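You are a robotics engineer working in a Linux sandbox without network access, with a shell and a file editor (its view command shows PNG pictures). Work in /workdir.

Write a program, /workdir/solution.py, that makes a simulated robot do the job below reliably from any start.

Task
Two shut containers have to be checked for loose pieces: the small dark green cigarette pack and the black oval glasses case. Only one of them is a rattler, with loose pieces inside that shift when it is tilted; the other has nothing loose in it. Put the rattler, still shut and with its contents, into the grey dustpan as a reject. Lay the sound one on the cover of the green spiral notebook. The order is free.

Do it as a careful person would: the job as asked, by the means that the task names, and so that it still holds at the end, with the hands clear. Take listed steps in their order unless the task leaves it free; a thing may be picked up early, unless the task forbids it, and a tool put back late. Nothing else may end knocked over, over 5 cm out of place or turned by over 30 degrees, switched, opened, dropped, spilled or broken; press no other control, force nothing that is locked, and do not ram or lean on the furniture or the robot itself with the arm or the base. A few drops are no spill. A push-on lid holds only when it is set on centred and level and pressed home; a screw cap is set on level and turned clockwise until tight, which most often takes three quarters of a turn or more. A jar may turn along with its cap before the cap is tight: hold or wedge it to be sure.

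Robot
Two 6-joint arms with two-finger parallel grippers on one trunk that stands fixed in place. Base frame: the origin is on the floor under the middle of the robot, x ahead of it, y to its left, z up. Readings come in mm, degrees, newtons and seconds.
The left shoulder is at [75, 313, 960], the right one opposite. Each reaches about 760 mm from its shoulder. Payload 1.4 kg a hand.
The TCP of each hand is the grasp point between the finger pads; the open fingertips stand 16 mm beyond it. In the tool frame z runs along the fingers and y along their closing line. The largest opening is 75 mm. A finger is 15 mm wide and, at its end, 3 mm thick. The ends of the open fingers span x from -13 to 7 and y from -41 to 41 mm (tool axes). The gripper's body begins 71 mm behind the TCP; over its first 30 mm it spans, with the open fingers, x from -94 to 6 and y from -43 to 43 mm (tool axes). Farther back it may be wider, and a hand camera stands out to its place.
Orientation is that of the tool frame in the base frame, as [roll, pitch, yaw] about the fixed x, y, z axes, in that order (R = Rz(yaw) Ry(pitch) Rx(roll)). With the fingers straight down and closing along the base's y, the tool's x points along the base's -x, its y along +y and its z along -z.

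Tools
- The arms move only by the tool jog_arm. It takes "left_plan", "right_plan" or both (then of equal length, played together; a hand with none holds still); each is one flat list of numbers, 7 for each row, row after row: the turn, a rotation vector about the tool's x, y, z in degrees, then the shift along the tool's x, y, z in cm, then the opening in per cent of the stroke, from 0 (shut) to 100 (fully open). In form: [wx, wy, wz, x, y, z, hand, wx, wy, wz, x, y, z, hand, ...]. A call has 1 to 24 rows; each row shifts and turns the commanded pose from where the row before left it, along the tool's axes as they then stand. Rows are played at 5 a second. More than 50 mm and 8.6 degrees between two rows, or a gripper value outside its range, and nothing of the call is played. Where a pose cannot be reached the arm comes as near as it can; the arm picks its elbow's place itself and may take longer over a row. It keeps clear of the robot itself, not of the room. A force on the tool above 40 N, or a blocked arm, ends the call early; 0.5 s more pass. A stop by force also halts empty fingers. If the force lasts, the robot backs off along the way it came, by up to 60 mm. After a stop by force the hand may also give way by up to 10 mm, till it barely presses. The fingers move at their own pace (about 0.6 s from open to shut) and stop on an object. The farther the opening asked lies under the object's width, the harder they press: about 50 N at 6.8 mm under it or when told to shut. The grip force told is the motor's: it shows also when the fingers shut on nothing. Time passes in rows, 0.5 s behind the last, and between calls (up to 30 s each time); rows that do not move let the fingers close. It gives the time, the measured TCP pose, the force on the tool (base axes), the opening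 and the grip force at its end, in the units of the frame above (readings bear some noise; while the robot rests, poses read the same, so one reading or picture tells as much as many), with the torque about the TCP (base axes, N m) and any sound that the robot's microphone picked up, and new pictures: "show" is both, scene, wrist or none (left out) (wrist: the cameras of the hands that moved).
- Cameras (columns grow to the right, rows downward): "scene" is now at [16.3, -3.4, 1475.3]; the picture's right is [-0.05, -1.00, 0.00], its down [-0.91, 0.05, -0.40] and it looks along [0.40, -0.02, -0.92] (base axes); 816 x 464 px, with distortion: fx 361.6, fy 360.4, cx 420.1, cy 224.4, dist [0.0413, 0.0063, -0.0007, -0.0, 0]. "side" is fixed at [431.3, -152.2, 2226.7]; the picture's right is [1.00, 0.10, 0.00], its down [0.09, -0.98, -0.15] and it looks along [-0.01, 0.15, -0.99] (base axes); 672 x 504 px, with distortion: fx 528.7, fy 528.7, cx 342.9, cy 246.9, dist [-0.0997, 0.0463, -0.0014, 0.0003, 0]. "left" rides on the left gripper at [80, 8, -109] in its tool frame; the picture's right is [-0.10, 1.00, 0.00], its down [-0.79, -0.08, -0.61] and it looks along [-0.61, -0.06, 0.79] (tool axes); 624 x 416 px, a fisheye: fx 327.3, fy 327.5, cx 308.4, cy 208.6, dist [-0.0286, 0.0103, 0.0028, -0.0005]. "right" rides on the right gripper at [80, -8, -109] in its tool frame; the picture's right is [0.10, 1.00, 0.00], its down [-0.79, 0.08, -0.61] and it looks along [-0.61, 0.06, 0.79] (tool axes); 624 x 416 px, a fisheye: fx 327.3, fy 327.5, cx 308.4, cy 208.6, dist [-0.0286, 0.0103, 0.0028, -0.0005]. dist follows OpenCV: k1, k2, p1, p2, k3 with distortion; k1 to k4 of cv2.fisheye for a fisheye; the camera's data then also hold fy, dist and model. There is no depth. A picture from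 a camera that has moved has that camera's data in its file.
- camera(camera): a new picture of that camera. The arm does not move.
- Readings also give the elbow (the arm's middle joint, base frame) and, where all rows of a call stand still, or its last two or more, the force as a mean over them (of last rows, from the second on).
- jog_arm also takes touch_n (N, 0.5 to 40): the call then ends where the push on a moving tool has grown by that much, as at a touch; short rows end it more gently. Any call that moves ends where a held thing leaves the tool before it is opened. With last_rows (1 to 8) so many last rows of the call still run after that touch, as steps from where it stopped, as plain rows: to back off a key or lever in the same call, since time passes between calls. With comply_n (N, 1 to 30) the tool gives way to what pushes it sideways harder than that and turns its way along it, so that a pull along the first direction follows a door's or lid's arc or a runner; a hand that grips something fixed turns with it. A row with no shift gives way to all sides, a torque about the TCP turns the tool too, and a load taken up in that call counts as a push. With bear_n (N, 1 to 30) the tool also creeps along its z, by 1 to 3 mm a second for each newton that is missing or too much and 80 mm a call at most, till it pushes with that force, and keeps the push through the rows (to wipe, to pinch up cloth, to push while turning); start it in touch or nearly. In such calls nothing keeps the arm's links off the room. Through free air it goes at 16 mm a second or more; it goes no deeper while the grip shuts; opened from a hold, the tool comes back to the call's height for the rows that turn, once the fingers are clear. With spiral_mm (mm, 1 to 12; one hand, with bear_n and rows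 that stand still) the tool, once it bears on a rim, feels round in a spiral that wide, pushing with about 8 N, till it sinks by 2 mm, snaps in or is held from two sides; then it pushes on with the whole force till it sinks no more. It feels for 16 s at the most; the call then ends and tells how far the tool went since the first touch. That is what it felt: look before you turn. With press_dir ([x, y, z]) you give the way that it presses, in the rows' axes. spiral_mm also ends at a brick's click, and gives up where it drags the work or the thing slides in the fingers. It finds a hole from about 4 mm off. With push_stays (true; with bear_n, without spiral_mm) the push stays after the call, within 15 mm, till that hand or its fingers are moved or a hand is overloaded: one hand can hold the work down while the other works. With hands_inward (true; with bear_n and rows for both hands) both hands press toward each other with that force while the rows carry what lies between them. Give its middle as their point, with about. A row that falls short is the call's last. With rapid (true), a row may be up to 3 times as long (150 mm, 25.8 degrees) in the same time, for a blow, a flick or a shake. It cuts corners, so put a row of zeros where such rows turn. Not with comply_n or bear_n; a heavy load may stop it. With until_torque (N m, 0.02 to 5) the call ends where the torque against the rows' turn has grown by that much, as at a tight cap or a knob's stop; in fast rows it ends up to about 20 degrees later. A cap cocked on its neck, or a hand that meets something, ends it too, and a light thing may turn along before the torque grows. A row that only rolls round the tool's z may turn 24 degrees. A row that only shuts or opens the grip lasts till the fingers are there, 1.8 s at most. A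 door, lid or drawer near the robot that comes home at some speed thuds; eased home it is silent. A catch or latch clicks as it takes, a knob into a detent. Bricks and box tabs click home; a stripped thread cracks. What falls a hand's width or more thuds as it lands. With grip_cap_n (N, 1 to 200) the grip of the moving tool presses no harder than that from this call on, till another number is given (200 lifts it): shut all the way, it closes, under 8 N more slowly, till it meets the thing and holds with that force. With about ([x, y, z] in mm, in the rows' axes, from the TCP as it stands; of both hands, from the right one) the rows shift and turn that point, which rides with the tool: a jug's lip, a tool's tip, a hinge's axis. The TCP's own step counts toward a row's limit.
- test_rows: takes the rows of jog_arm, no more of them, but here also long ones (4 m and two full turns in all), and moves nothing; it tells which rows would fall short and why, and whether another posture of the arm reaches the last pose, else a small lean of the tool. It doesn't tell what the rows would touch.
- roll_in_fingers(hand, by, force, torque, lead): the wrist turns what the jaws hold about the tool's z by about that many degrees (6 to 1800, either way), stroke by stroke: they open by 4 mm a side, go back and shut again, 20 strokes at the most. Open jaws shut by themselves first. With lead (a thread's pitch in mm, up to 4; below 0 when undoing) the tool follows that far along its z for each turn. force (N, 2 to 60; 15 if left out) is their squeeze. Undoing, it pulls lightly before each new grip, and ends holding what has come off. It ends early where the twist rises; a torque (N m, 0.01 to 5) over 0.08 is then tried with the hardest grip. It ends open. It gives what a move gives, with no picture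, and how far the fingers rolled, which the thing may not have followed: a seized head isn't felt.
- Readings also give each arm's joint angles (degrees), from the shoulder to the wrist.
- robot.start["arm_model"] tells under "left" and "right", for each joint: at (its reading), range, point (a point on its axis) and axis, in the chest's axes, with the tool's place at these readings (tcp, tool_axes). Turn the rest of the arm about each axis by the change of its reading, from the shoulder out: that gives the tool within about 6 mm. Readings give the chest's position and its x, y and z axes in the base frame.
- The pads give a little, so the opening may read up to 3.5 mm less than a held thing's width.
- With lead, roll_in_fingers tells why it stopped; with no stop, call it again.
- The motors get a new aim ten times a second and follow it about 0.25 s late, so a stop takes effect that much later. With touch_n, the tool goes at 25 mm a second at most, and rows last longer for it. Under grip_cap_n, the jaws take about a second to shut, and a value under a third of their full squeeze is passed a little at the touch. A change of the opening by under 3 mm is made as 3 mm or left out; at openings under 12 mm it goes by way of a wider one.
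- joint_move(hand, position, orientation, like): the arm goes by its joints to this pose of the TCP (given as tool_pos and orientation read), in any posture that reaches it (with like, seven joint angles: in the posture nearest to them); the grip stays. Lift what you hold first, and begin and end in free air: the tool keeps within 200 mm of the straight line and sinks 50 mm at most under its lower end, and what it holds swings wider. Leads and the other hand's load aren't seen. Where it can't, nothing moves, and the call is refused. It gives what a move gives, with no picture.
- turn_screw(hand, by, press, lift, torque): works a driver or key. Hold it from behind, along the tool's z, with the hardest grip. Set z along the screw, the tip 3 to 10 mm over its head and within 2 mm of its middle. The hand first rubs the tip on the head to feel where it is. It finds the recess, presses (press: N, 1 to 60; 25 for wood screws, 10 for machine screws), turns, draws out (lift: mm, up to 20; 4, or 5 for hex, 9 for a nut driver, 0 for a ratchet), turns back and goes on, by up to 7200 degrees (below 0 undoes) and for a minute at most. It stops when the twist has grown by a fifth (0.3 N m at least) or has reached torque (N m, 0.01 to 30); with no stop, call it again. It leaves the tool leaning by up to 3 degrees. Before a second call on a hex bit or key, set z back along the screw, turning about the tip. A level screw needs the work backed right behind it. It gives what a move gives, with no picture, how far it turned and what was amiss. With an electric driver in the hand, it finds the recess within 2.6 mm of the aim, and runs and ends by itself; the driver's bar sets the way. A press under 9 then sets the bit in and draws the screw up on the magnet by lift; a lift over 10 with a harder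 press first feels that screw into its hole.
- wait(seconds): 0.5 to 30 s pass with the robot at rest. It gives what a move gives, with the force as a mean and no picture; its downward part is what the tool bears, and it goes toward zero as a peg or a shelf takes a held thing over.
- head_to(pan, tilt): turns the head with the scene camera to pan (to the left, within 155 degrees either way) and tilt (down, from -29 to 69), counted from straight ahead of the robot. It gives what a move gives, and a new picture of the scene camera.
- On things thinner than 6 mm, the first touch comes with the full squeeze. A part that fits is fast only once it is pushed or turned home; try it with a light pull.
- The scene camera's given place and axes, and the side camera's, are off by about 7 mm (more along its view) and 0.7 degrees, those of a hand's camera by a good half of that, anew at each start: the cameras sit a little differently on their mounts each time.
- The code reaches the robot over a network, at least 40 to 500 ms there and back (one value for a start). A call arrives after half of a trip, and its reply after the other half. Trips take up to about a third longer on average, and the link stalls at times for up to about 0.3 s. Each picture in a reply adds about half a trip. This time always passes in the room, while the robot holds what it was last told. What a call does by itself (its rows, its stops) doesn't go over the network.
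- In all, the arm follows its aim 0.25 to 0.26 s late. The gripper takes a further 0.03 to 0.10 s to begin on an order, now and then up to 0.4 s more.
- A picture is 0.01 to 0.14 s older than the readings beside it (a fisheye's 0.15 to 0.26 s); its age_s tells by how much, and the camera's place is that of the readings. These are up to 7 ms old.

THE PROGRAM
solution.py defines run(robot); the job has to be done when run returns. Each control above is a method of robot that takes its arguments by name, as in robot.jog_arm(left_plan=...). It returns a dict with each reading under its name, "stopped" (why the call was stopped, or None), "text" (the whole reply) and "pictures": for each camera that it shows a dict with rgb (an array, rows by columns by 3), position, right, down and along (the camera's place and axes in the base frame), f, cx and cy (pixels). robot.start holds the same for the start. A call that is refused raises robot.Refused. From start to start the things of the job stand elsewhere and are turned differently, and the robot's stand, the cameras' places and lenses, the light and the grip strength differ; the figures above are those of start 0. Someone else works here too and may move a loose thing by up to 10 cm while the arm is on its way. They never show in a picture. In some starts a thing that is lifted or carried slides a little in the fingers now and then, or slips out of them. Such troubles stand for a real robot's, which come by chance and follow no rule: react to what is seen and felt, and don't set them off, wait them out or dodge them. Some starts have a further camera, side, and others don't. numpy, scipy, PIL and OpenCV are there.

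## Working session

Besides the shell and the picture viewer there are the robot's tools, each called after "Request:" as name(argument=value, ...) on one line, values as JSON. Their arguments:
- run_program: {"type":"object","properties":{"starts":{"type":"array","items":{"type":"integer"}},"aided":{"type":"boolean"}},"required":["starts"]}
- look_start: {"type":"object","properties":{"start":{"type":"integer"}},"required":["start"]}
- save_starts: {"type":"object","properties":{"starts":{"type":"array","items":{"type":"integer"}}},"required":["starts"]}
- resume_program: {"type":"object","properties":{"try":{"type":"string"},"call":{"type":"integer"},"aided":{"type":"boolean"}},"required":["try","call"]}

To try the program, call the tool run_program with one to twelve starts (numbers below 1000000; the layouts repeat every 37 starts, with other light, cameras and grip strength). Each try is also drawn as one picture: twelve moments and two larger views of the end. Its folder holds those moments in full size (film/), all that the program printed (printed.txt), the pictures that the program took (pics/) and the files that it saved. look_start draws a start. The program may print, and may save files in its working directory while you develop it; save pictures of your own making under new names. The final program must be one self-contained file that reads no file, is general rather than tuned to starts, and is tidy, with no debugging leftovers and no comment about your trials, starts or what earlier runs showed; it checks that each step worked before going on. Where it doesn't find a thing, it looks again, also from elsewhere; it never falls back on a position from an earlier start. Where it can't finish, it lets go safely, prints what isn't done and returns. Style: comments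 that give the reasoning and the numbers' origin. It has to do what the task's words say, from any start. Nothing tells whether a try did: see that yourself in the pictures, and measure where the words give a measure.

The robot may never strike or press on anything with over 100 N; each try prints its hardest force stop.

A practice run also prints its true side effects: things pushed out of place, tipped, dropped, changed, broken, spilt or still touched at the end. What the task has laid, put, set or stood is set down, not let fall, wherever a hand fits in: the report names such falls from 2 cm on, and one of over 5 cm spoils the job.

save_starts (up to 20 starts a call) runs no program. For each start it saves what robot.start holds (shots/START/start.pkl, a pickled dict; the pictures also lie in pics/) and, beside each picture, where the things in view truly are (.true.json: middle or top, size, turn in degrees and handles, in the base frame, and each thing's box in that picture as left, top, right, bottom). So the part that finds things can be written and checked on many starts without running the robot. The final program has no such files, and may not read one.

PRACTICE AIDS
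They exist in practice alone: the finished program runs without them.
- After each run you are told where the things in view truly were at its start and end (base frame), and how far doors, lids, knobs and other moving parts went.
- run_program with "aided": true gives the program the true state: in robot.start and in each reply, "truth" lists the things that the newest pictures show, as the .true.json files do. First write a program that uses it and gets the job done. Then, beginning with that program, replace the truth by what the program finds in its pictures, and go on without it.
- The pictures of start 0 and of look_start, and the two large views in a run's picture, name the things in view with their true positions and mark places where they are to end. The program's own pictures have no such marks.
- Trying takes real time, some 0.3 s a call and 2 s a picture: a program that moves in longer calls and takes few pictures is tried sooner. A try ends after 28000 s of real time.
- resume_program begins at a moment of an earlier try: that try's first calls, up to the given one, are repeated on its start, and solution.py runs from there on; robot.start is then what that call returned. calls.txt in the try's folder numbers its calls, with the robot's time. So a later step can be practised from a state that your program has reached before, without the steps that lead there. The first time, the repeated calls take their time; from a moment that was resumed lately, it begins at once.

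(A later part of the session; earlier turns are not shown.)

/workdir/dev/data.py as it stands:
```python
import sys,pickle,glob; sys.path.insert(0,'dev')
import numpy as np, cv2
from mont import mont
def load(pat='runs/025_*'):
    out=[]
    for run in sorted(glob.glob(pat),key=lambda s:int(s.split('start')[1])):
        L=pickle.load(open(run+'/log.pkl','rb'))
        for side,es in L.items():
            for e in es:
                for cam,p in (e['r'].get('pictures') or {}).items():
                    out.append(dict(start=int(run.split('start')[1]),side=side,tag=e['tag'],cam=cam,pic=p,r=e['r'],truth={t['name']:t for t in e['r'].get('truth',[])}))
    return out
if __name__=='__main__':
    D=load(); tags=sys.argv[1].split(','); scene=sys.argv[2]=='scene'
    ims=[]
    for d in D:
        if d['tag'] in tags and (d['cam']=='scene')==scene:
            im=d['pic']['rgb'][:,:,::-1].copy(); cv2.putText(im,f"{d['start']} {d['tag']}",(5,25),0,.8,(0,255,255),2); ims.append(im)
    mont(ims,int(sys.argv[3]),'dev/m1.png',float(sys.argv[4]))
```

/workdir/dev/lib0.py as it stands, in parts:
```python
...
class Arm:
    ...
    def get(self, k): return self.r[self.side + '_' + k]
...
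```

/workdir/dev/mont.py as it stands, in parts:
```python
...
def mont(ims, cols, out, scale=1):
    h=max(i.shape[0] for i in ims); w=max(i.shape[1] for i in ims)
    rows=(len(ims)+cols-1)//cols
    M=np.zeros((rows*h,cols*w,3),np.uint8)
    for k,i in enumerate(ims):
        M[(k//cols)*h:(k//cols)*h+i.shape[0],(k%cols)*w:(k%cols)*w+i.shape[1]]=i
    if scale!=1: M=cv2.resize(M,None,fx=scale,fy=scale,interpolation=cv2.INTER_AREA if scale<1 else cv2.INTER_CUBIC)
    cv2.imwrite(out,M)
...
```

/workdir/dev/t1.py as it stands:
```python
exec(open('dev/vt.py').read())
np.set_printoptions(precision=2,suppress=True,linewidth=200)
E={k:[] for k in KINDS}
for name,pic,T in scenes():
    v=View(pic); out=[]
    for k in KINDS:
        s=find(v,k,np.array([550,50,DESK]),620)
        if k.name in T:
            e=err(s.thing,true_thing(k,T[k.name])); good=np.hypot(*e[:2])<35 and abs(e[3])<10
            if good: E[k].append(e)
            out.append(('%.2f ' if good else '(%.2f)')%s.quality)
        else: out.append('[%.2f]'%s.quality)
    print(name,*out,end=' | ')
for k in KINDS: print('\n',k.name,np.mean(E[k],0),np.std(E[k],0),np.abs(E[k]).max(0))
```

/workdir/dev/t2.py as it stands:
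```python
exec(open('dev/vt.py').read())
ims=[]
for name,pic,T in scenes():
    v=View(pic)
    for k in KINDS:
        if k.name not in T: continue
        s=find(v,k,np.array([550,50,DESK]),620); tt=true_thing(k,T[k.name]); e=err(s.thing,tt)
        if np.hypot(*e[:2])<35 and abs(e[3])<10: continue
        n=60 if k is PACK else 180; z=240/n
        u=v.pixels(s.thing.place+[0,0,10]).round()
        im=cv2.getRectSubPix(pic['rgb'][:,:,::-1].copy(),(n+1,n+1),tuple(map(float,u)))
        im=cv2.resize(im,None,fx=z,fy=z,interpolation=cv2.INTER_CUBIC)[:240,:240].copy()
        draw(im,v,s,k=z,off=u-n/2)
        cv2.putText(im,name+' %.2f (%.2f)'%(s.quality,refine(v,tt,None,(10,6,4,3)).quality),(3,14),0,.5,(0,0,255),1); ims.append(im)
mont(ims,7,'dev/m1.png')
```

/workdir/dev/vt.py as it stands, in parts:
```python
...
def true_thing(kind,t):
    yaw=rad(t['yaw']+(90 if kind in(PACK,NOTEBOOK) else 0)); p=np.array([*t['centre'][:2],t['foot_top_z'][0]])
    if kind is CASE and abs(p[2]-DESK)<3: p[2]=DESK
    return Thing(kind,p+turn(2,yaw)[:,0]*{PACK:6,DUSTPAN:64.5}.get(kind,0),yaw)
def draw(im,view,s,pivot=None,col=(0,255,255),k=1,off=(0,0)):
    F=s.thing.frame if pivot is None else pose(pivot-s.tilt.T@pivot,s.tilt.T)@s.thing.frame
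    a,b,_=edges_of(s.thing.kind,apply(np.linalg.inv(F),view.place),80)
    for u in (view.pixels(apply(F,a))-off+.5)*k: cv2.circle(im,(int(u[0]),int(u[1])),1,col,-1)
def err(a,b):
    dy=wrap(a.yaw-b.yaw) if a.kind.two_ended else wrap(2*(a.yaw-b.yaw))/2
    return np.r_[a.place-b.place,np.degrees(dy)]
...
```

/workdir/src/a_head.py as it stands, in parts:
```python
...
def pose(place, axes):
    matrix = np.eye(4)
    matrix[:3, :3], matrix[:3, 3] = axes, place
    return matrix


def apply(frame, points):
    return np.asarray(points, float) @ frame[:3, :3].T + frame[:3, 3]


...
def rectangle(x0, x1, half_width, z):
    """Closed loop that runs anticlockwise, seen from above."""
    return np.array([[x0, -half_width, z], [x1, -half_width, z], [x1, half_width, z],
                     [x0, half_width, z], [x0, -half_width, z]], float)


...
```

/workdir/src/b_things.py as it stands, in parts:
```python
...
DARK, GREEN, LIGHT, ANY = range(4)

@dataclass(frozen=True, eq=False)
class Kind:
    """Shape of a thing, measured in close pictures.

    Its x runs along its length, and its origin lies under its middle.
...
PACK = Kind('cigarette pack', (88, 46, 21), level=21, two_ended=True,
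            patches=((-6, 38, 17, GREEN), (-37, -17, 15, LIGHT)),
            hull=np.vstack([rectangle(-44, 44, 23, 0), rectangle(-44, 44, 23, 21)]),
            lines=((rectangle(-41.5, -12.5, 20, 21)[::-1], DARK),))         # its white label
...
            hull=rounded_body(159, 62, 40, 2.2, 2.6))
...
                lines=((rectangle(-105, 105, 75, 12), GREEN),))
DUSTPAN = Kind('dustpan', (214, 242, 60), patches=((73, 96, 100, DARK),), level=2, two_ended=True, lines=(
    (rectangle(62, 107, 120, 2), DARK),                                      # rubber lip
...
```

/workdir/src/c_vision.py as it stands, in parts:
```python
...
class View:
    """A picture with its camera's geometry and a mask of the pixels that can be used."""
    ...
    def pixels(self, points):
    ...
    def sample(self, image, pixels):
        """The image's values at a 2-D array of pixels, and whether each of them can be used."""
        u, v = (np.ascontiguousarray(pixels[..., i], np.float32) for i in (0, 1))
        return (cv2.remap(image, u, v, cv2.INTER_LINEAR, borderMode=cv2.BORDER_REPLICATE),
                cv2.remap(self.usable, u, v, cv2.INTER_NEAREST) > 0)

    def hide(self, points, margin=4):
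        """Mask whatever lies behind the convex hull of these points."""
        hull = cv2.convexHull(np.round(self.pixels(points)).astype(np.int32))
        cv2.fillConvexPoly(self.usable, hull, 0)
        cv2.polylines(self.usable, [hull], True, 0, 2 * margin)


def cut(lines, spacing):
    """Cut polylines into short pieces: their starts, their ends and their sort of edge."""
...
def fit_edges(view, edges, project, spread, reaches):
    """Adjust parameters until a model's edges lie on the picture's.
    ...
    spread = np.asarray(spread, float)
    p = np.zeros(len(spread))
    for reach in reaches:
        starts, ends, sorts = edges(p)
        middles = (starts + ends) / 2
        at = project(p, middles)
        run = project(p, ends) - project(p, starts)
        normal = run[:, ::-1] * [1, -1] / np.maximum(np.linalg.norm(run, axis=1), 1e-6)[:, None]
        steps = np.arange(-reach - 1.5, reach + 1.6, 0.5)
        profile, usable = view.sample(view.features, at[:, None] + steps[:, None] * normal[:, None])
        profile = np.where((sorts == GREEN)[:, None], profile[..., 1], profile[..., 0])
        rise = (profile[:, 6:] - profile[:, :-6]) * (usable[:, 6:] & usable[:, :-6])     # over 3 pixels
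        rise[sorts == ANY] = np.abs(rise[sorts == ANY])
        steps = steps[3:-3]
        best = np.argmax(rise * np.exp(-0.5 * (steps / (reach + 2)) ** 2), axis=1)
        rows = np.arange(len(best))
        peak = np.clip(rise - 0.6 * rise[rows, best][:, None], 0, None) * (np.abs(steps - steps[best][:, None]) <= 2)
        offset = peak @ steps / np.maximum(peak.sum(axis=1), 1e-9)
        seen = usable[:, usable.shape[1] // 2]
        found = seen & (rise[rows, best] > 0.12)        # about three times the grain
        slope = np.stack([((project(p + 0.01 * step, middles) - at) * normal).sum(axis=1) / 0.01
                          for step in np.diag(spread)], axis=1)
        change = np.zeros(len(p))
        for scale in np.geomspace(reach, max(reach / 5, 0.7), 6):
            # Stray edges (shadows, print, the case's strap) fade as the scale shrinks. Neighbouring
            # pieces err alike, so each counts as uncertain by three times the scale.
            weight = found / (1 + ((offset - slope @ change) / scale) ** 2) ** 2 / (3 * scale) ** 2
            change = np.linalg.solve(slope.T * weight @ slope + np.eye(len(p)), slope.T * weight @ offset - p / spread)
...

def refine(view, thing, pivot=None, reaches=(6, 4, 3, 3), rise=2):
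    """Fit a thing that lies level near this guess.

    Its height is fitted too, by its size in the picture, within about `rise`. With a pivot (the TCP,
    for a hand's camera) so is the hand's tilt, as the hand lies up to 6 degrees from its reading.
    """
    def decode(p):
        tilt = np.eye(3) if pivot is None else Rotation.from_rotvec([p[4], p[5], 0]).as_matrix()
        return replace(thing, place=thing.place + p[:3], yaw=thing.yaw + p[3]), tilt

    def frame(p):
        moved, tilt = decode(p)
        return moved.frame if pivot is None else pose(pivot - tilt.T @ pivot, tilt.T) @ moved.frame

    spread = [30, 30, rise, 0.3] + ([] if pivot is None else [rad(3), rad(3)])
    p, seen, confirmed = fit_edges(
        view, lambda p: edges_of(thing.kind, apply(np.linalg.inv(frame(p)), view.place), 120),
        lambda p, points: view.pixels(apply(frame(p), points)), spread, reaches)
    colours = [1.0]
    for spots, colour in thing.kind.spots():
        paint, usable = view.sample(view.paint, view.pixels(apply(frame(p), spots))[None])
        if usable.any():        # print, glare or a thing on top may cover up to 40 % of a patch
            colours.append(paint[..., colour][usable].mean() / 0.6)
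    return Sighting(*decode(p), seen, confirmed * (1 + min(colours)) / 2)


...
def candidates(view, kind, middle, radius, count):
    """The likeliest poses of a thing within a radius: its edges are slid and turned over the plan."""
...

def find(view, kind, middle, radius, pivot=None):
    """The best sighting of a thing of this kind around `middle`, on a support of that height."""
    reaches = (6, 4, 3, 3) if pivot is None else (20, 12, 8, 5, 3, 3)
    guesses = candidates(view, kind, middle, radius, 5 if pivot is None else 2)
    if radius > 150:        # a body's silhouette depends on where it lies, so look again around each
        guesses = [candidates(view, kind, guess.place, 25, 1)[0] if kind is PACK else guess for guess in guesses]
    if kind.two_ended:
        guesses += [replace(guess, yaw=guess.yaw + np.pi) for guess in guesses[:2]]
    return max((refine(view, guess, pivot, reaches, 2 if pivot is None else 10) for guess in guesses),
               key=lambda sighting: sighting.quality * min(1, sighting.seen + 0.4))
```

```bash
cd /workdir; python - <<'EOF'
s=open('src/b_things.py').read()
a=s.index("DUSTPAN = Kind"); b=s.index("\n\n@dataclass(frozen=True, eq=False)\nclass Thing")
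s=s[:a]+"""DUSTPAN = Kind('dustpan', (214, 244, 64), patches=((73, 96, 100, DARK),), level=2, two_ended=True, lines=(
    (rectangle(62, 107, 120, 2), DARK),                                                         # rubber lip
    (np.array([[97, 121, 3], [-103, 121, 50], [-103, -121, 50], [97, -121, 3]], float), ANY),   # walls' tops
    *((np.array([[50, y, 0], [-68, y, 0]], float), ANY) for y in (121, -121)),                  # side walls' feet
    *((np.array([[-125, y, 46], [-220, y, 52]], float), ANY) for y in (11, -11))))              # handle
"""+s[b:]
open('src/b_things.py','w').write(s)
s=open('src/c_vision.py').read()
s+='''def fit_mount(view, tool):
    """Where the open fingers truly are in a hand camera's picture.

    The camera sits some 3 mm off on its mount, half of what the case leaves free beside each finger.
    Returns the shift, in the tool's axes, and the share of the fingers' outline that was confirmed.
    """
    outline = np.array([[6.5, 58.5, -45], [6.5, 49.5, -24], [6.5, 45, -12], [6.5, 42.5, 0], [6.5, 40.5, 12],
                        [6, 39, 17], [0, 38, 17], [-6, 37.5, 13], [-13, 37.5, 6], [-25, 37.5, -12], [-40, 37.5, -35]])
    edges = cut([(outline, DARK), (outline[::-1] * [1, -1, 1], DARK)], 2.0)
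    shift, _, confirmed = fit_edges(view, lambda p: edges, lambda p, points: view.pixels(apply(tool, points + p)),
                                    [4, 4, 4], (24, 14, 9, 5, 3, 3))
    return shift, confirmed


def hide_hand(view, tool, width):
    """Mask the fingers and the gripper's body in its own camera's picture."""
    for side in (1, -1):
        for part in ([[7, 0, 17], [7, 4, 14], [-13, 0, 8], [7, 8, -14], [-27, 0, -14]],
                     [[7, 8, -14], [-27, 0, -14], [7, 27, -54], [7, 27, -68], [-65, 0, -68]]):
            view.hide(apply(tool, (np.array(part) + [0, width / 2, 0]) * [1, side, 1]))
    view.hide(apply(tool, [[6, y, z] for y in range(-60, 61, 20) for z in (-62, -100)]))


'''
open('src/c_vision.py','w').write(s)
EOF
cat >> dev/vt.py <<'EOF'
def tool_of(r,side): return pose(r[side+'_tool_pos'],Rotation.from_euler('xyz',r[side+'_orientation'],degrees=True).as_matrix())
def wrist_views(tags,D=None):
    D=D or load(); M={}; out=[]
    for d in D:
        if d['cam']!='scene' and d['r'][d['cam']+'_width']>73:
            m,q=fit_mount(View(d['pic']),tool_of(d['r'],d['cam'])); key=d['start'],d['cam']
            M.setdefault(key,[]).append((q,m))
    for d in D:
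        if d['cam']!='scene' and d['tag'] in tags:
            v=View(d['pic']); T=tool_of(d['r'],d['cam']); v.place=v.place-T[:3,:3]@max(M[d['start'],d['cam']],key=lambda x:x[0])[1]
            hide_hand(v,T,d['r'][d['cam']+'_width']); out.append((d,v,T))
    return out,M
EOF
cat > dev/t5.py <<'EOF'
exec(open('dev/vt.py').read())
np.set_printoptions(precision=1,suppress=True,linewidth=200)
D=load(); W,M=wrist_views(['case1','case2','pack1','pack2','drag','book'],D)
for k,m in M.items():
    if k[1]=='left': print(k,np.round([x[0] for x in m],2),np.std([x[1] for x in m if x[0]>.85],0))
S={d['start']:d['truth'] for d in D if d['tag']=='survey'}
ims=[]
for d,v,T in W:
    k={'c':CASE,'b':NOTEBOOK}.get(d['tag'][0],PACK)
    s=find(v,k,true_thing(k,S[d['start']][k.name]).place,130,T[:3,3])
    tt=true_thing(k,(d['truth'] if k.name in d['truth'] else S[d['start']])[k.name])
    print(d['start'],d['tag'],'q%.2f s%.2f'%(s.quality,s.seen),err(s.thing,tt),np.degrees(Rotation.from_matrix(s.tilt).as_rotvec())[:2])
    im=d['pic']['rgb'][:,:,::-1].copy(); im[v.usable==0,2]+=40; draw(im,v,s,T[:3,3])
    if d['start'] in(3,9,14) : ims.append(im)
mont(ims,5,'dev/m1.png',.55)
EOF
time python dev/t5.py
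```

```text
(1, 'left') [1. 1. 1. 1.] [0.2 0.1 0.2]
(3, 'left') [0.9 0.9 1.  1. ] [0.4 0.1 0.3]
(5, 'left') [1.  1.  0.9 0.9 1. ] [0.2 0.2 0.1]
(8, 'left') [1.  0.7 1.  1. ] [0.1 0.2 0.1]
(9, 'left') [1.  0.9 0.9 1. ] [0.3 0.1 0.1]
(14, 'left') [1.  0.8 1.  1. ] [0.1 0.1 0.3]
(16, 'left') [1.  1.  0.9 1.  1. ] [0.1 0.1 0.3]
(19, 'left') [0.9 0.7 0.8 0.7] [0. 0. 0.]
1 case1 q0.84 s1.00 [ -1.5 -17.   -1.6   0.9] [-0.9  1.1]
1 case2 q0.83 s1.00 [ -1.6 -16.5  -0.3   0.1] [-0.2  0. ]
1 book q0.96 s0.88 [ 0.6 -6.9 12.  -0.4] [3.8 2.5]
1 pack1 q0.95 s1.00 [ 5.9 -1.4  2.4  0.2] [1.1 2.5]
1 drag q0.83 s0.90 [ 1.5  7.4 12.5 -0.3] [1.7 2. ]
3 case1 q0.87 s1.00 [-10.5  10.8  -6.2   6.1] [1.  0.3]
3 case2 q0.82 s1.00 [-11.1   2.8  -4.9   5.2] [0.8 0.3]
3 book q0.92 s0.63 [-8.  -0.8 -7.5  7.5] [-0.5 -1.1]
3 pack1 q0.74 s1.00 [ 1.8 16.1 -7.6  5.4] [ 0.6 -3.6]
3 drag q0.46 s1.00 [   4.5   -5.3   -3.5 -177.7] [-0.5  0.5]
5 case1 q0.95 s1.00 [-5.9  6.2 -6.   3.5] [ 0.4 -0.5]
5 case2 q0.51 s0.76 [-41.4   8.    3.4   3.8] [-0.1 -0.1]
5 book q0.91 s0.62 [-4.   3.4 -5.9  4.9] [-0.6 -1.3]
5 pack1 q1.00 s1.00 [ 1.5  4.  -3.3  2.9] [ 0.2 -4.5]
5 pack2 q0.91 s1.00 [ 1.   2.2 -8.3  2.7] [ 0.8 -5.1]
8 case1 q0.83 s1.00 [-0.9 -5.5 -5.4 -2.5] [-1.4 -0.1]
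8 case2 q0.81 s1.00 [-3.4 -2.4 -3.7 -2. ] [-0.2 -0.3]
8 book q1.00 s0.66 [ 3.6 -1.2 -2.8 -3.6] [-0.8 -0.1]
8 pack1 q1.00 s1.00 [  3.7 -10.9  -0.7  -2.3] [-1.5 -1.1]
8 drag q0.78 s0.92 [ 5.  -2.4 -0.  -2.2] [-2.  -0.8]
9 case1 q0.93 s1.00 [-1.4  1.4 -5.7  0.1] [0.6 0.8]
9 case2 q0.79 s1.00 [ 2.   2.5 -0.8 -0.5] [ 0.  -0.8]
9 book q0.95 s0.68 [ 3.7 -5.7  0.8  0.4] [ 1.  -0.8]
9 pack1 q0.98 s1.00 [ 2.6 -0.6  0.2  0.8] [ 0.6 -0.8]
9 drag q0.78 s1.00 [2.8 1.8 2.9 0.1] [1.4 0.6]
14 case1 q0.74 s1.00 [ 1.7  1.4 -3.3 -1.4] [-1.   0.1]
14 case2 q0.73 s0.86 [ 8.2 -7.5  5.9 -0.1] [ 0.9 -1. ]
14 book q1.00 s0.73 [ 3.5 -9.3 -0.6 -1.1] [-1.1  1.2]
14 pack1 q1.00 s1.00 [ 7.3 -2.5 -5.  -1.7] [-0.6  0.8]
14 drag q0.81 s0.97 [ 3.8 -1.9  1.6 -0.9] [-0.5  0.4]
16 case1 q0.87 s1.00 [-3.1  3.1 -6.  -0.5] [0.8 0.9]
16 case2 q0.86 s0.97 [ 1.7 -2.3 -5.7 -0.7] [-1.2 -0.3]
16 book q0.96 s0.63 [ 6.7  1.9 -5.4 -0.9] [-0.5 -1.6]
16 pack1 q0.87 s1.00 [ 0.4 -5.6 -1.9 -1.3] [ 0.9 -1.3]
16 pack2 q0.96 s1.00 [ 1.2 -0.3 -5.  -1. ] [ 0.6 -2.5]
19 case1 q0.82 s1.00 [-2.5  1.7 -0.7 -2.4] [1.3 1.7]
19 case2 q0.50 s1.00 [3.5 6.3 1.2 3.7] [-0.   0.2]
19 book q1.00 s0.62 [ 4.3  2.7  1.7 -2.3] [0.1 0.7]
19 pack1 q1.00 s1.00 [ 1.7 -9.4  0.  -2.8] [-0.1  1.1]
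19 drag q0.64 s0.92 [ 3.7 -3.9  1.  -3.9] [-0.6 -1. ]
real	0m6.575s
user	0m5.729s
sys	0m0.730s
```

View /workdir/dev/m1.png

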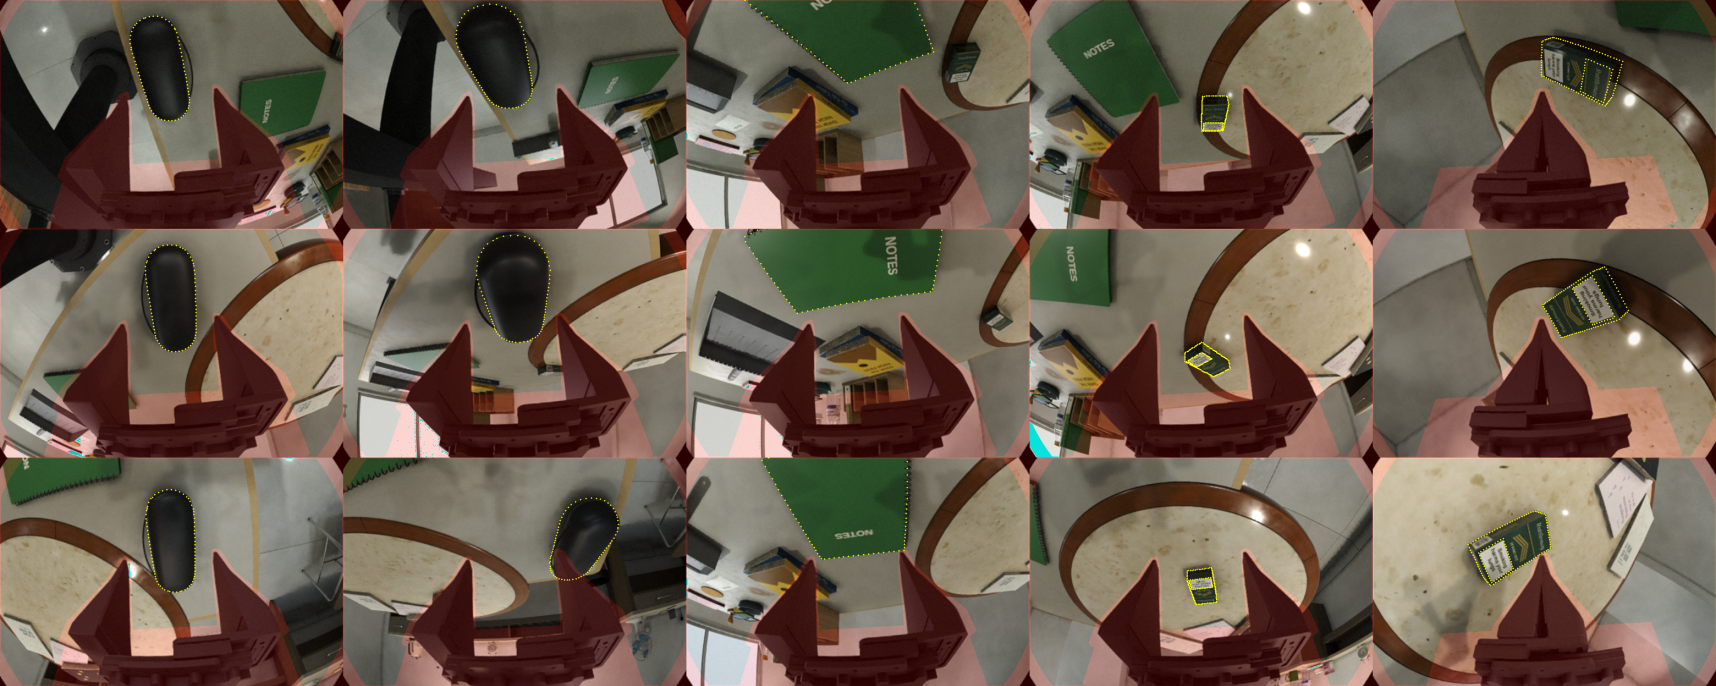

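```bash
cd /workdir; python - <<'EOF'
s=open('src/c_vision.py').read()
a=s.index("        steps = np.arange(-reach - 1.5"); b=s.index("        best = np.argmax(rise *")
s=s[:a]+"""        # A step is the difference of the means to both sides. They are wide in the early rounds, so
        # that print and the case's thin strap hardly count. All is sampled in half pixels.
        band = max(4, min(int(1.4 * reach), 20))
        steps = np.arange(-2 * reach, 2 * reach + 1) / 2
        across = (np.arange(-2 * reach - band, 2 * reach + band) + 0.5) / 2
        profile, usable = view.sample(view.features, at[:, None] + across[:, None] * normal[:, None])
        profile = np.where((sorts == GREEN)[:, None], profile[..., 1], profile[..., 0])
        sums = np.cumsum(np.pad(profile, ((0, 0), (1, 0))), axis=1)
        rise = (sums[:, 2 * band:] - 2 * sums[:, band:-band] + sums[:, :-2 * band]) / band
        rise *= usable[:, 2 * band - 1:] & usable[:, :1 - 2 * band]
        rise[sorts == ANY] = np.abs(rise[sorts == ANY])
"""+s[b:]
s=s.replace("> 0.12)        # about three times the grain","> 0.1)         # about three times the grain")
a=s.index("def find(view"); b=s.index("def fit_mount")
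s=s[:a]+'''def rank(sighting):
    return sighting.quality * min(1, sighting.seen + 0.4)


def find_from_head(view, kind, middle, radius):
    """The best sighting of a thing around `middle`, on a support of that height."""
    guesses = candidates(view, kind, middle, radius, 6)
    if kind is PACK:        # its silhouette depends much on where it lies, so look again around each
        guesses = [candidates(view, kind, guess.place, 25, 1)[0] for guess in guesses]
    if kind.two_ended:
        guesses += [replace(guess, yaw=guess.yaw + np.pi) for guess in guesses]
    best = max((refine(view, guess) for guess in guesses), key=rank)
    # From so far, size tells the height poorly: slide the thing along the line of sight to its support.
    sight = best.thing.place - view.place
    return replace(best, thing=replace(best.thing, place=view.place + sight * (middle[2] - view.place[2]) / sight[2]))


def find_from_hand(view, expected, pivot):
    """The best sighting of a thing near where it is expected, or up to 130 mm off if it was moved."""
    reaches = (18, 12, 8, 5, 3, 3)
    guesses = [expected] + candidates(view, expected.kind, expected.place, 130, 3)
    if expected.kind.two_ended:
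        guesses += [replace(guess, yaw=guess.yaw + np.pi) for guess in guesses[1:]]
    best = max((refine(view, guess, pivot, reaches) for guess in guesses), key=rank)
    # A fit may have caught on a shadow or on the strap, so try again from a little to each side.
    again = [replace(best.thing, place=apply(best.thing.frame, step) * [1, 1, 0] + expected.place * UP)
             for step in ([0, 0, 0], [12, 0, 0], [-12, 0, 0], [0, 5, 0], [0, -5, 0])]
    return max([best] + [refine(view, guess, pivot, reaches[1:]) for guess in again], key=rank)


'''+s[b:]
s=s.replace("reaches=(6, 4, 3, 3), rise=2):","reaches=(6, 4, 3, 3)):").replace("[30, 30, rise, 0.3]","[30, 30, 10, 0.3]").replace("by its size in the picture, within about `rise`.","by its size in the picture.")
open('src/c_vision.py','w').write(s)
s=open('dev/t5.py').read()
s=s.replace("s=find(v,k,true_thing(k,S[d['start']][k.name]).place,130,T[:3,3])","s=find_from_hand(v,true_thing(k,S[d['start']][k.name]),T[:3,3])")
s=s.replace("""    print(d['start'],d['tag'],""","""    if d['tag']!='book': print(d['start'],d['tag'],""").replace("if k[1]=='left': print","if 0: print")
open('dev/t5.py','w').write(s)
EOF
sed -i 's/s=find(v,k,np/s=find_from_head(v,k,np/' dev/t1.py dev/t2.py
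cat > dev/t6.py <<'EOF'
exec(open('dev/vt.py').read())
D=load(); W,M=wrist_views(['case1','case2'],D)
V=[(v,find_from_hand(v,true_thing(CASE,d['truth'][CASE.name]),T[:3,3]).thing,T[:3,3]) for d,v,T in W]
def body(g):
    L,w,h,plan,sec,e,sec2=g
    def power(value, exponent): return np.sign(value) * np.abs(value) ** (2 / exponent)
    around, up = np.meshgrid(np.linspace(0, 2 * np.pi, 64, endpoint=False)+.01, np.linspace(-1.57, 1.57, 21))
    inset = w / 2 * (1 - power(np.cos(up), sec))
    x = np.sign(np.cos(around)) * (L / 2 - e) + (e-inset*sec2) * power(np.cos(around), plan)
    y = (w / 2 - inset) * power(np.sin(around), plan)
    return np.stack([x, y, h / 2 * (1 + power(np.sin(up), sec))], axis=-1).reshape(-1, 3)
def sc(g): k=replace(CASE,hull=body(g)); return [refine(v,replace(t,kind=k),p,(8,4,3,3)).quality for v,t,p in V]
g=np.array([159,62,40,2.2,2.6,38,1]); best=np.mean(sc(g)); print(best)
for step in(1,1,1,.5,.5):
    for i,u in enumerate([0,1,1.5,.2,.25,5,.15]):
        for d in(step,-step):
            if not u: continue
            h=g.copy(); h[i]+=d*u; q=np.mean(sc(h))
            if q>best+.001: g,best=h,q; break
print(g,np.round(sc(g),2))
W,M=wrist_views(['pack1','pack2','drag'],D)
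V=[(v,find_from_hand(v,true_thing(PACK,d['truth'][PACK.name]),T[:3,3]).thing,T[:3,3]) for d,v,T in W]
def sc(g):
    k=replace(PACK,hull=np.vstack([rectangle(-g[0],g[0],23,0),rectangle(-g[0],g[0],23,g[1])]),lines=((rectangle(g[2],g[3],g[4],g[1])[::-1],DARK),))
    return [refine(v,replace(t,kind=k),p,(8,4,3,3)).quality for v,t,p in V]
g=np.array([44,21,-41.5,-12.5,20]); best=np.mean(sc(g)); print(best)
for step in(1,.5,.5,.25):
    for i in range(5):
        for d in(step,-step):
            h=g.copy(); h[i]+=d; q=np.mean(sc(h))
            if q>best+.001: g,best=h,q; break
print(g,np.round(sc(g),2))
EOF
python dev/t6.py; python dev/t1.py
```

```text
0.8207093153685106
[159.   61.   38.5   2.4   2.6  38.    1. ] [0.95 0.92 0.94 0.91 0.96 0.54 0.94 0.86 0.95 0.85 0.92 0.73 0.95 0.9
 0.94 0.74]
0.8780866010972606
[ 43.75  20.5  -41.5  -13.5   18.75] [1.   0.84 0.73 0.88 1.   1.   1.   0.88 0.98 0.84 0.99 0.88 0.85 0.96
 0.99 0.83]
s1 0.94  1.00  1.00  0.93  | s3 0.61  1.00  1.00  0.79  | s5 0.95  0.98  1.00  0.93  | s8 0.98  0.99  1.00  0.87  | s9 0.85  1.00  1.00  0.93  | s14 0.85  1.00  1.00  0.75  | s16 0.89  1.00  1.00  0.80  | s19 0.96  1.00  1.00  0.94  | 0 0.89  0.93  1.00  0.42  | 1 0.99  1.00  1.00  0.87  | 2 0.85  0.94  1.00  0.72  | 3 0.66  1.00  1.00  0.66  | 4 (0.99) 0.91  0.50  0.70  | 5 0.98  0.81  0.69  0.71  | 6 0.97  0.97  0.82  0.74  | 7 0.61  0.99  0.71  0.78  | 8 0.97  0.87  0.53  0.72  | 9 0.85  1.00  0.86  (0.46) | 10 (0.43) 1.00  1.00  (0.49) | 11 0.87  1.00  0.73  0.68  | 12 0.95  0.93  0.99  (0.51) | 13 0.99  0.97  0.88  0.58  | 14 0.87  1.00  0.93  (0.48) | 15 0.97  1.00  1.00  0.57  | 16 0.72  1.00  0.83  (0.47) | 17 (0.60) 1.00  0.82  0.66  | 18 (0.69) (0.87) 0.70  0.62  | 19 0.94  0.75  1.00  0.58  | 20 0.96  0.96  0.99  0.79  | 21 0.94  1.00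  0.81  0.57  | 22 0.88  1.00  0.90  0.73  | 23 0.95  0.98  0.79  0.48  | 24 0.83  0.90  0.83  (0.64) | 25 0.90  0.98  0.78  0.73  | 26 0.91  0.85  0.75  0.54  | 27 1.00  1.00  1.00  0.79  | 28 (0.60) 0.83  0.69  0.65  | 29 0.98  0.95  1.00  0.67  | 30 0.99  0.97  0.57  0.63  | 31 0.88  1.00  1.00  0.76  | 32 (0.35) 0.98  0.84  0.77  | 33 0.99  1.00  0.79  0.77  | 34 (0.93) 0.91  0.56  (0.48) | 35 0.97  1.00  0.58  0.69  | 36 1.00  0.97  0.64  (0.50) | 
 cigarette pack [ 2.65  1.67 -0.    0.17] [12.45  9.53  0.    0.79] [32.85 22.84  0.    1.82]

 glasses case [ 2.06  2.41  0.   -0.23] [8.69 9.03 0.   0.63] [24.77 19.13  0.    1.55]

 notebook [-0.93  2.41 -0.   -0.01] [9.94 8.63 0.   0.59] [30.08 21.86  0.    1.73]

 dustpan [ 2.5   0.08 -0.   -0.13] [8.44 7.62 0.   0.83] [27.11 17.9   0.    2.83]
```

```bash
cd /workdir; ls; ls src dev runs
```

```text
dev
pics
runs
shots
solution.py
src
start0
dev:
a1.py
a2.py
a3.py
a4.py
a5.py
a6.py
avg.py
cam0.py
data.py
e10.py
e11.py
e12.py
e13.py
e14.py
e2.py
e3.py
e4.py
e5.py
e6.py
e7.py
e8.py
e9.py
fake.py
fing.py
kin.py
lib0.py
m1.png
m2.png
m3.py
m_004_start17.png
m_004_start9.png
mont.py
ortho_all.py
pics.py
plot.py
summ.py
t1.py
t2.py
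t3.py
t4.py
t5.py
t6.py
vt.py

runs:
003_start0
004_start17
004_start9
005_start12
005_start4
006_start12
007_start12
008_start12
009_start12
010_start1
011_start16
012_start49
013_start1003
014_start77777
015_start23
016_start12
017_start12
018_start12
019_start12
020_start12
021_start12
022_start12
023_start12
024_start12
025_start1
025_start14
025_start16
025_start19
025_start3
025_start5
025_start8
025_start9

src:
a_head.py
b_things.py
c_vision.py
```

```bash
cd /workdir; cat src/a_head.py src/b_things.py
```

```text
"""Check two shut containers for loose pieces and sort them.

Lengths are in mm, angles in radians and places in the robot's base frame, unless a comment says
otherwise. A pose is a 4 x 4 matrix.
"""
from dataclasses import dataclass, replace

import cv2
import numpy as np
from scipy.spatial.transform import Rotation

rad = np.radians
UP = np.array([0.0, 0.0, 1.0])
DESK = 743.0        # height of the desk and of the round top beside it


# ---------------------------------------------------------------------------------- geometry

def turn(axis, angle):
    """Rotation matrix about the x, y or z axis (0, 1 or 2)."""
    c, s = np.cos(angle), np.sin(angle)
    i, j = (axis + 1) % 3, (axis + 2) % 3
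    matrix = np.eye(3)
    matrix[i, i], matrix[i, j], matrix[j, i], matrix[j, j] = c, -s, s, c
    return matrix


def pose(place, axes):
    matrix = np.eye(4)
    matrix[:3, :3], matrix[:3, 3] = axes, place
    return matrix


def apply(frame, points):
    return np.asarray(points, float) @ frame[:3, :3].T + frame[:3, 3]


def shifted(frame, step):
    return pose(frame[:3, 3] + step, frame[:3, :3])


def wrap(angle):
    return (angle + np.pi) % (2 * np.pi) - np.pi


def bearing(vector):
    return np.arctan2(vector[1], vector[0])


def apart(a, b):
    """Distance of two places, seen from above."""
    return float(np.hypot(a[0] - b[0], a[1] - b[1]))


def rectangle(x0, x1, half_width, z):
    """Closed loop that runs anticlockwise, seen from above."""
    return np.array([[x0, -half_width, z], [x1, -half_width, z], [x1, half_width, z],
                     [x0, half_width, z], [x0, -half_width, z]], float)


def along(line, count):
    """That many evenly spaced points on a polyline."""
    run = np.r_[0, np.cumsum(np.linalg.norm(np.diff(line, axis=0), axis=1))]
    at = np.linspace(0, run[-1], count)
    return np.stack([np.interp(at, run, line[:, k]) for k in range(line.shape[1])], axis=1)


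# ------------------------------------------------------------------------------------ things

# The colour of a patch, or what an edge has more of on its left side. ANY is a step either way.
DARK, GREEN, LIGHT, ANY = range(4)


@dataclass(frozen=True, eq=False)
class Kind:
    """Shape of a thing, measured in close pictures.

    Its x runs along its length, and its origin lies under its middle.
    """
    name: str
    size: tuple
    hull: np.ndarray = None     # points of a dark convex body, whose silhouette is looked for
    lines: tuple = ()           # (polyline, DARK / GREEN / ANY) of further edges
    patches: tuple = ()         # (x from, x to, half width, colour) of plain parts of its top
    level: float = 0.0          # height at which most of its edges lie
    two_ended: bool = False     # whether its two ends look different

    def spots(self):
        """For each patch, 16 points spread over it, and its colour."""
        return [(np.array([[x, y, self.level] for x in np.linspace(x0, x1, 4) for y in np.linspace(-half, half, 4)]),
                 colour) for x0, x1, half, colour in self.patches]


def rounded_body(length, width, height, plan, section):
    """Points on a superellipsoid; the two exponents tell how square its plan and section are."""
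    def power(value, exponent):
        return np.sign(value) * np.abs(value) ** (2 / exponent)
    around, up = np.meshgrid(np.linspace(0, 2 * np.pi, 64, endpoint=False), np.linspace(-1.57, 1.57, 21))
    inset = width / 2 * (1 - power(np.cos(up), section))
    end = 0.62 * width - inset
    x = np.sign(np.cos(around)) * (length / 2 - 0.62 * width) + end * power(np.cos(around), plan)
    y = (width / 2 - inset) * power(np.sin(around), plan)
    return np.stack([x, y, height / 2 * (1 + power(np.sin(up), section))], axis=-1).reshape(-1, 3)


PACK = Kind('cigarette pack', (88, 46, 21), level=21, two_ended=True,
            patches=((-6, 38, 17, GREEN), (-37, -17, 15, LIGHT)),
            hull=np.vstack([rectangle(-44, 44, 23, 0), rectangle(-44, 44, 23, 21)]),
            lines=((rectangle(-41.5, -12.5, 20, 21)[::-1], DARK),))         # its white label
CASE = Kind('glasses case', (159, 62, 40), patches=((-60, 60, 20, DARK),), level=20,
            hull=rounded_body(159, 62, 40, 2.2, 2.6))
NOTEBOOK = Kind('notebook', (210, 152, 13), patches=((-90, 90, 60, GREEN),), level=12,
                lines=((rectangle(-105, 105, 75, 12), GREEN),))
DUSTPAN = Kind('dustpan', (214, 244, 64), patches=((73, 96, 100, DARK),), level=2, two_ended=True, lines=(
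    (rectangle(62, 107, 120, 2), DARK),                                                         # rubber lip
    (np.array([[97, 121, 3], [-103, 121, 50], [-103, -121, 50], [97, -121, 3]], float), ANY),   # walls' tops
    *((np.array([[50, y, 0], [-68, y, 0]], float), ANY) for y in (121, -121)),                  # side walls' feet
    *((np.array([[-125, y, 46], [-220, y, 52]], float), ANY) for y in (11, -11))))              # handle


@dataclass(frozen=True, eq=False)
class Thing:
    kind: Kind
    place: np.ndarray
    yaw: float

    @property
    def frame(self):
        return pose(self.place, turn(2, self.yaw))
```

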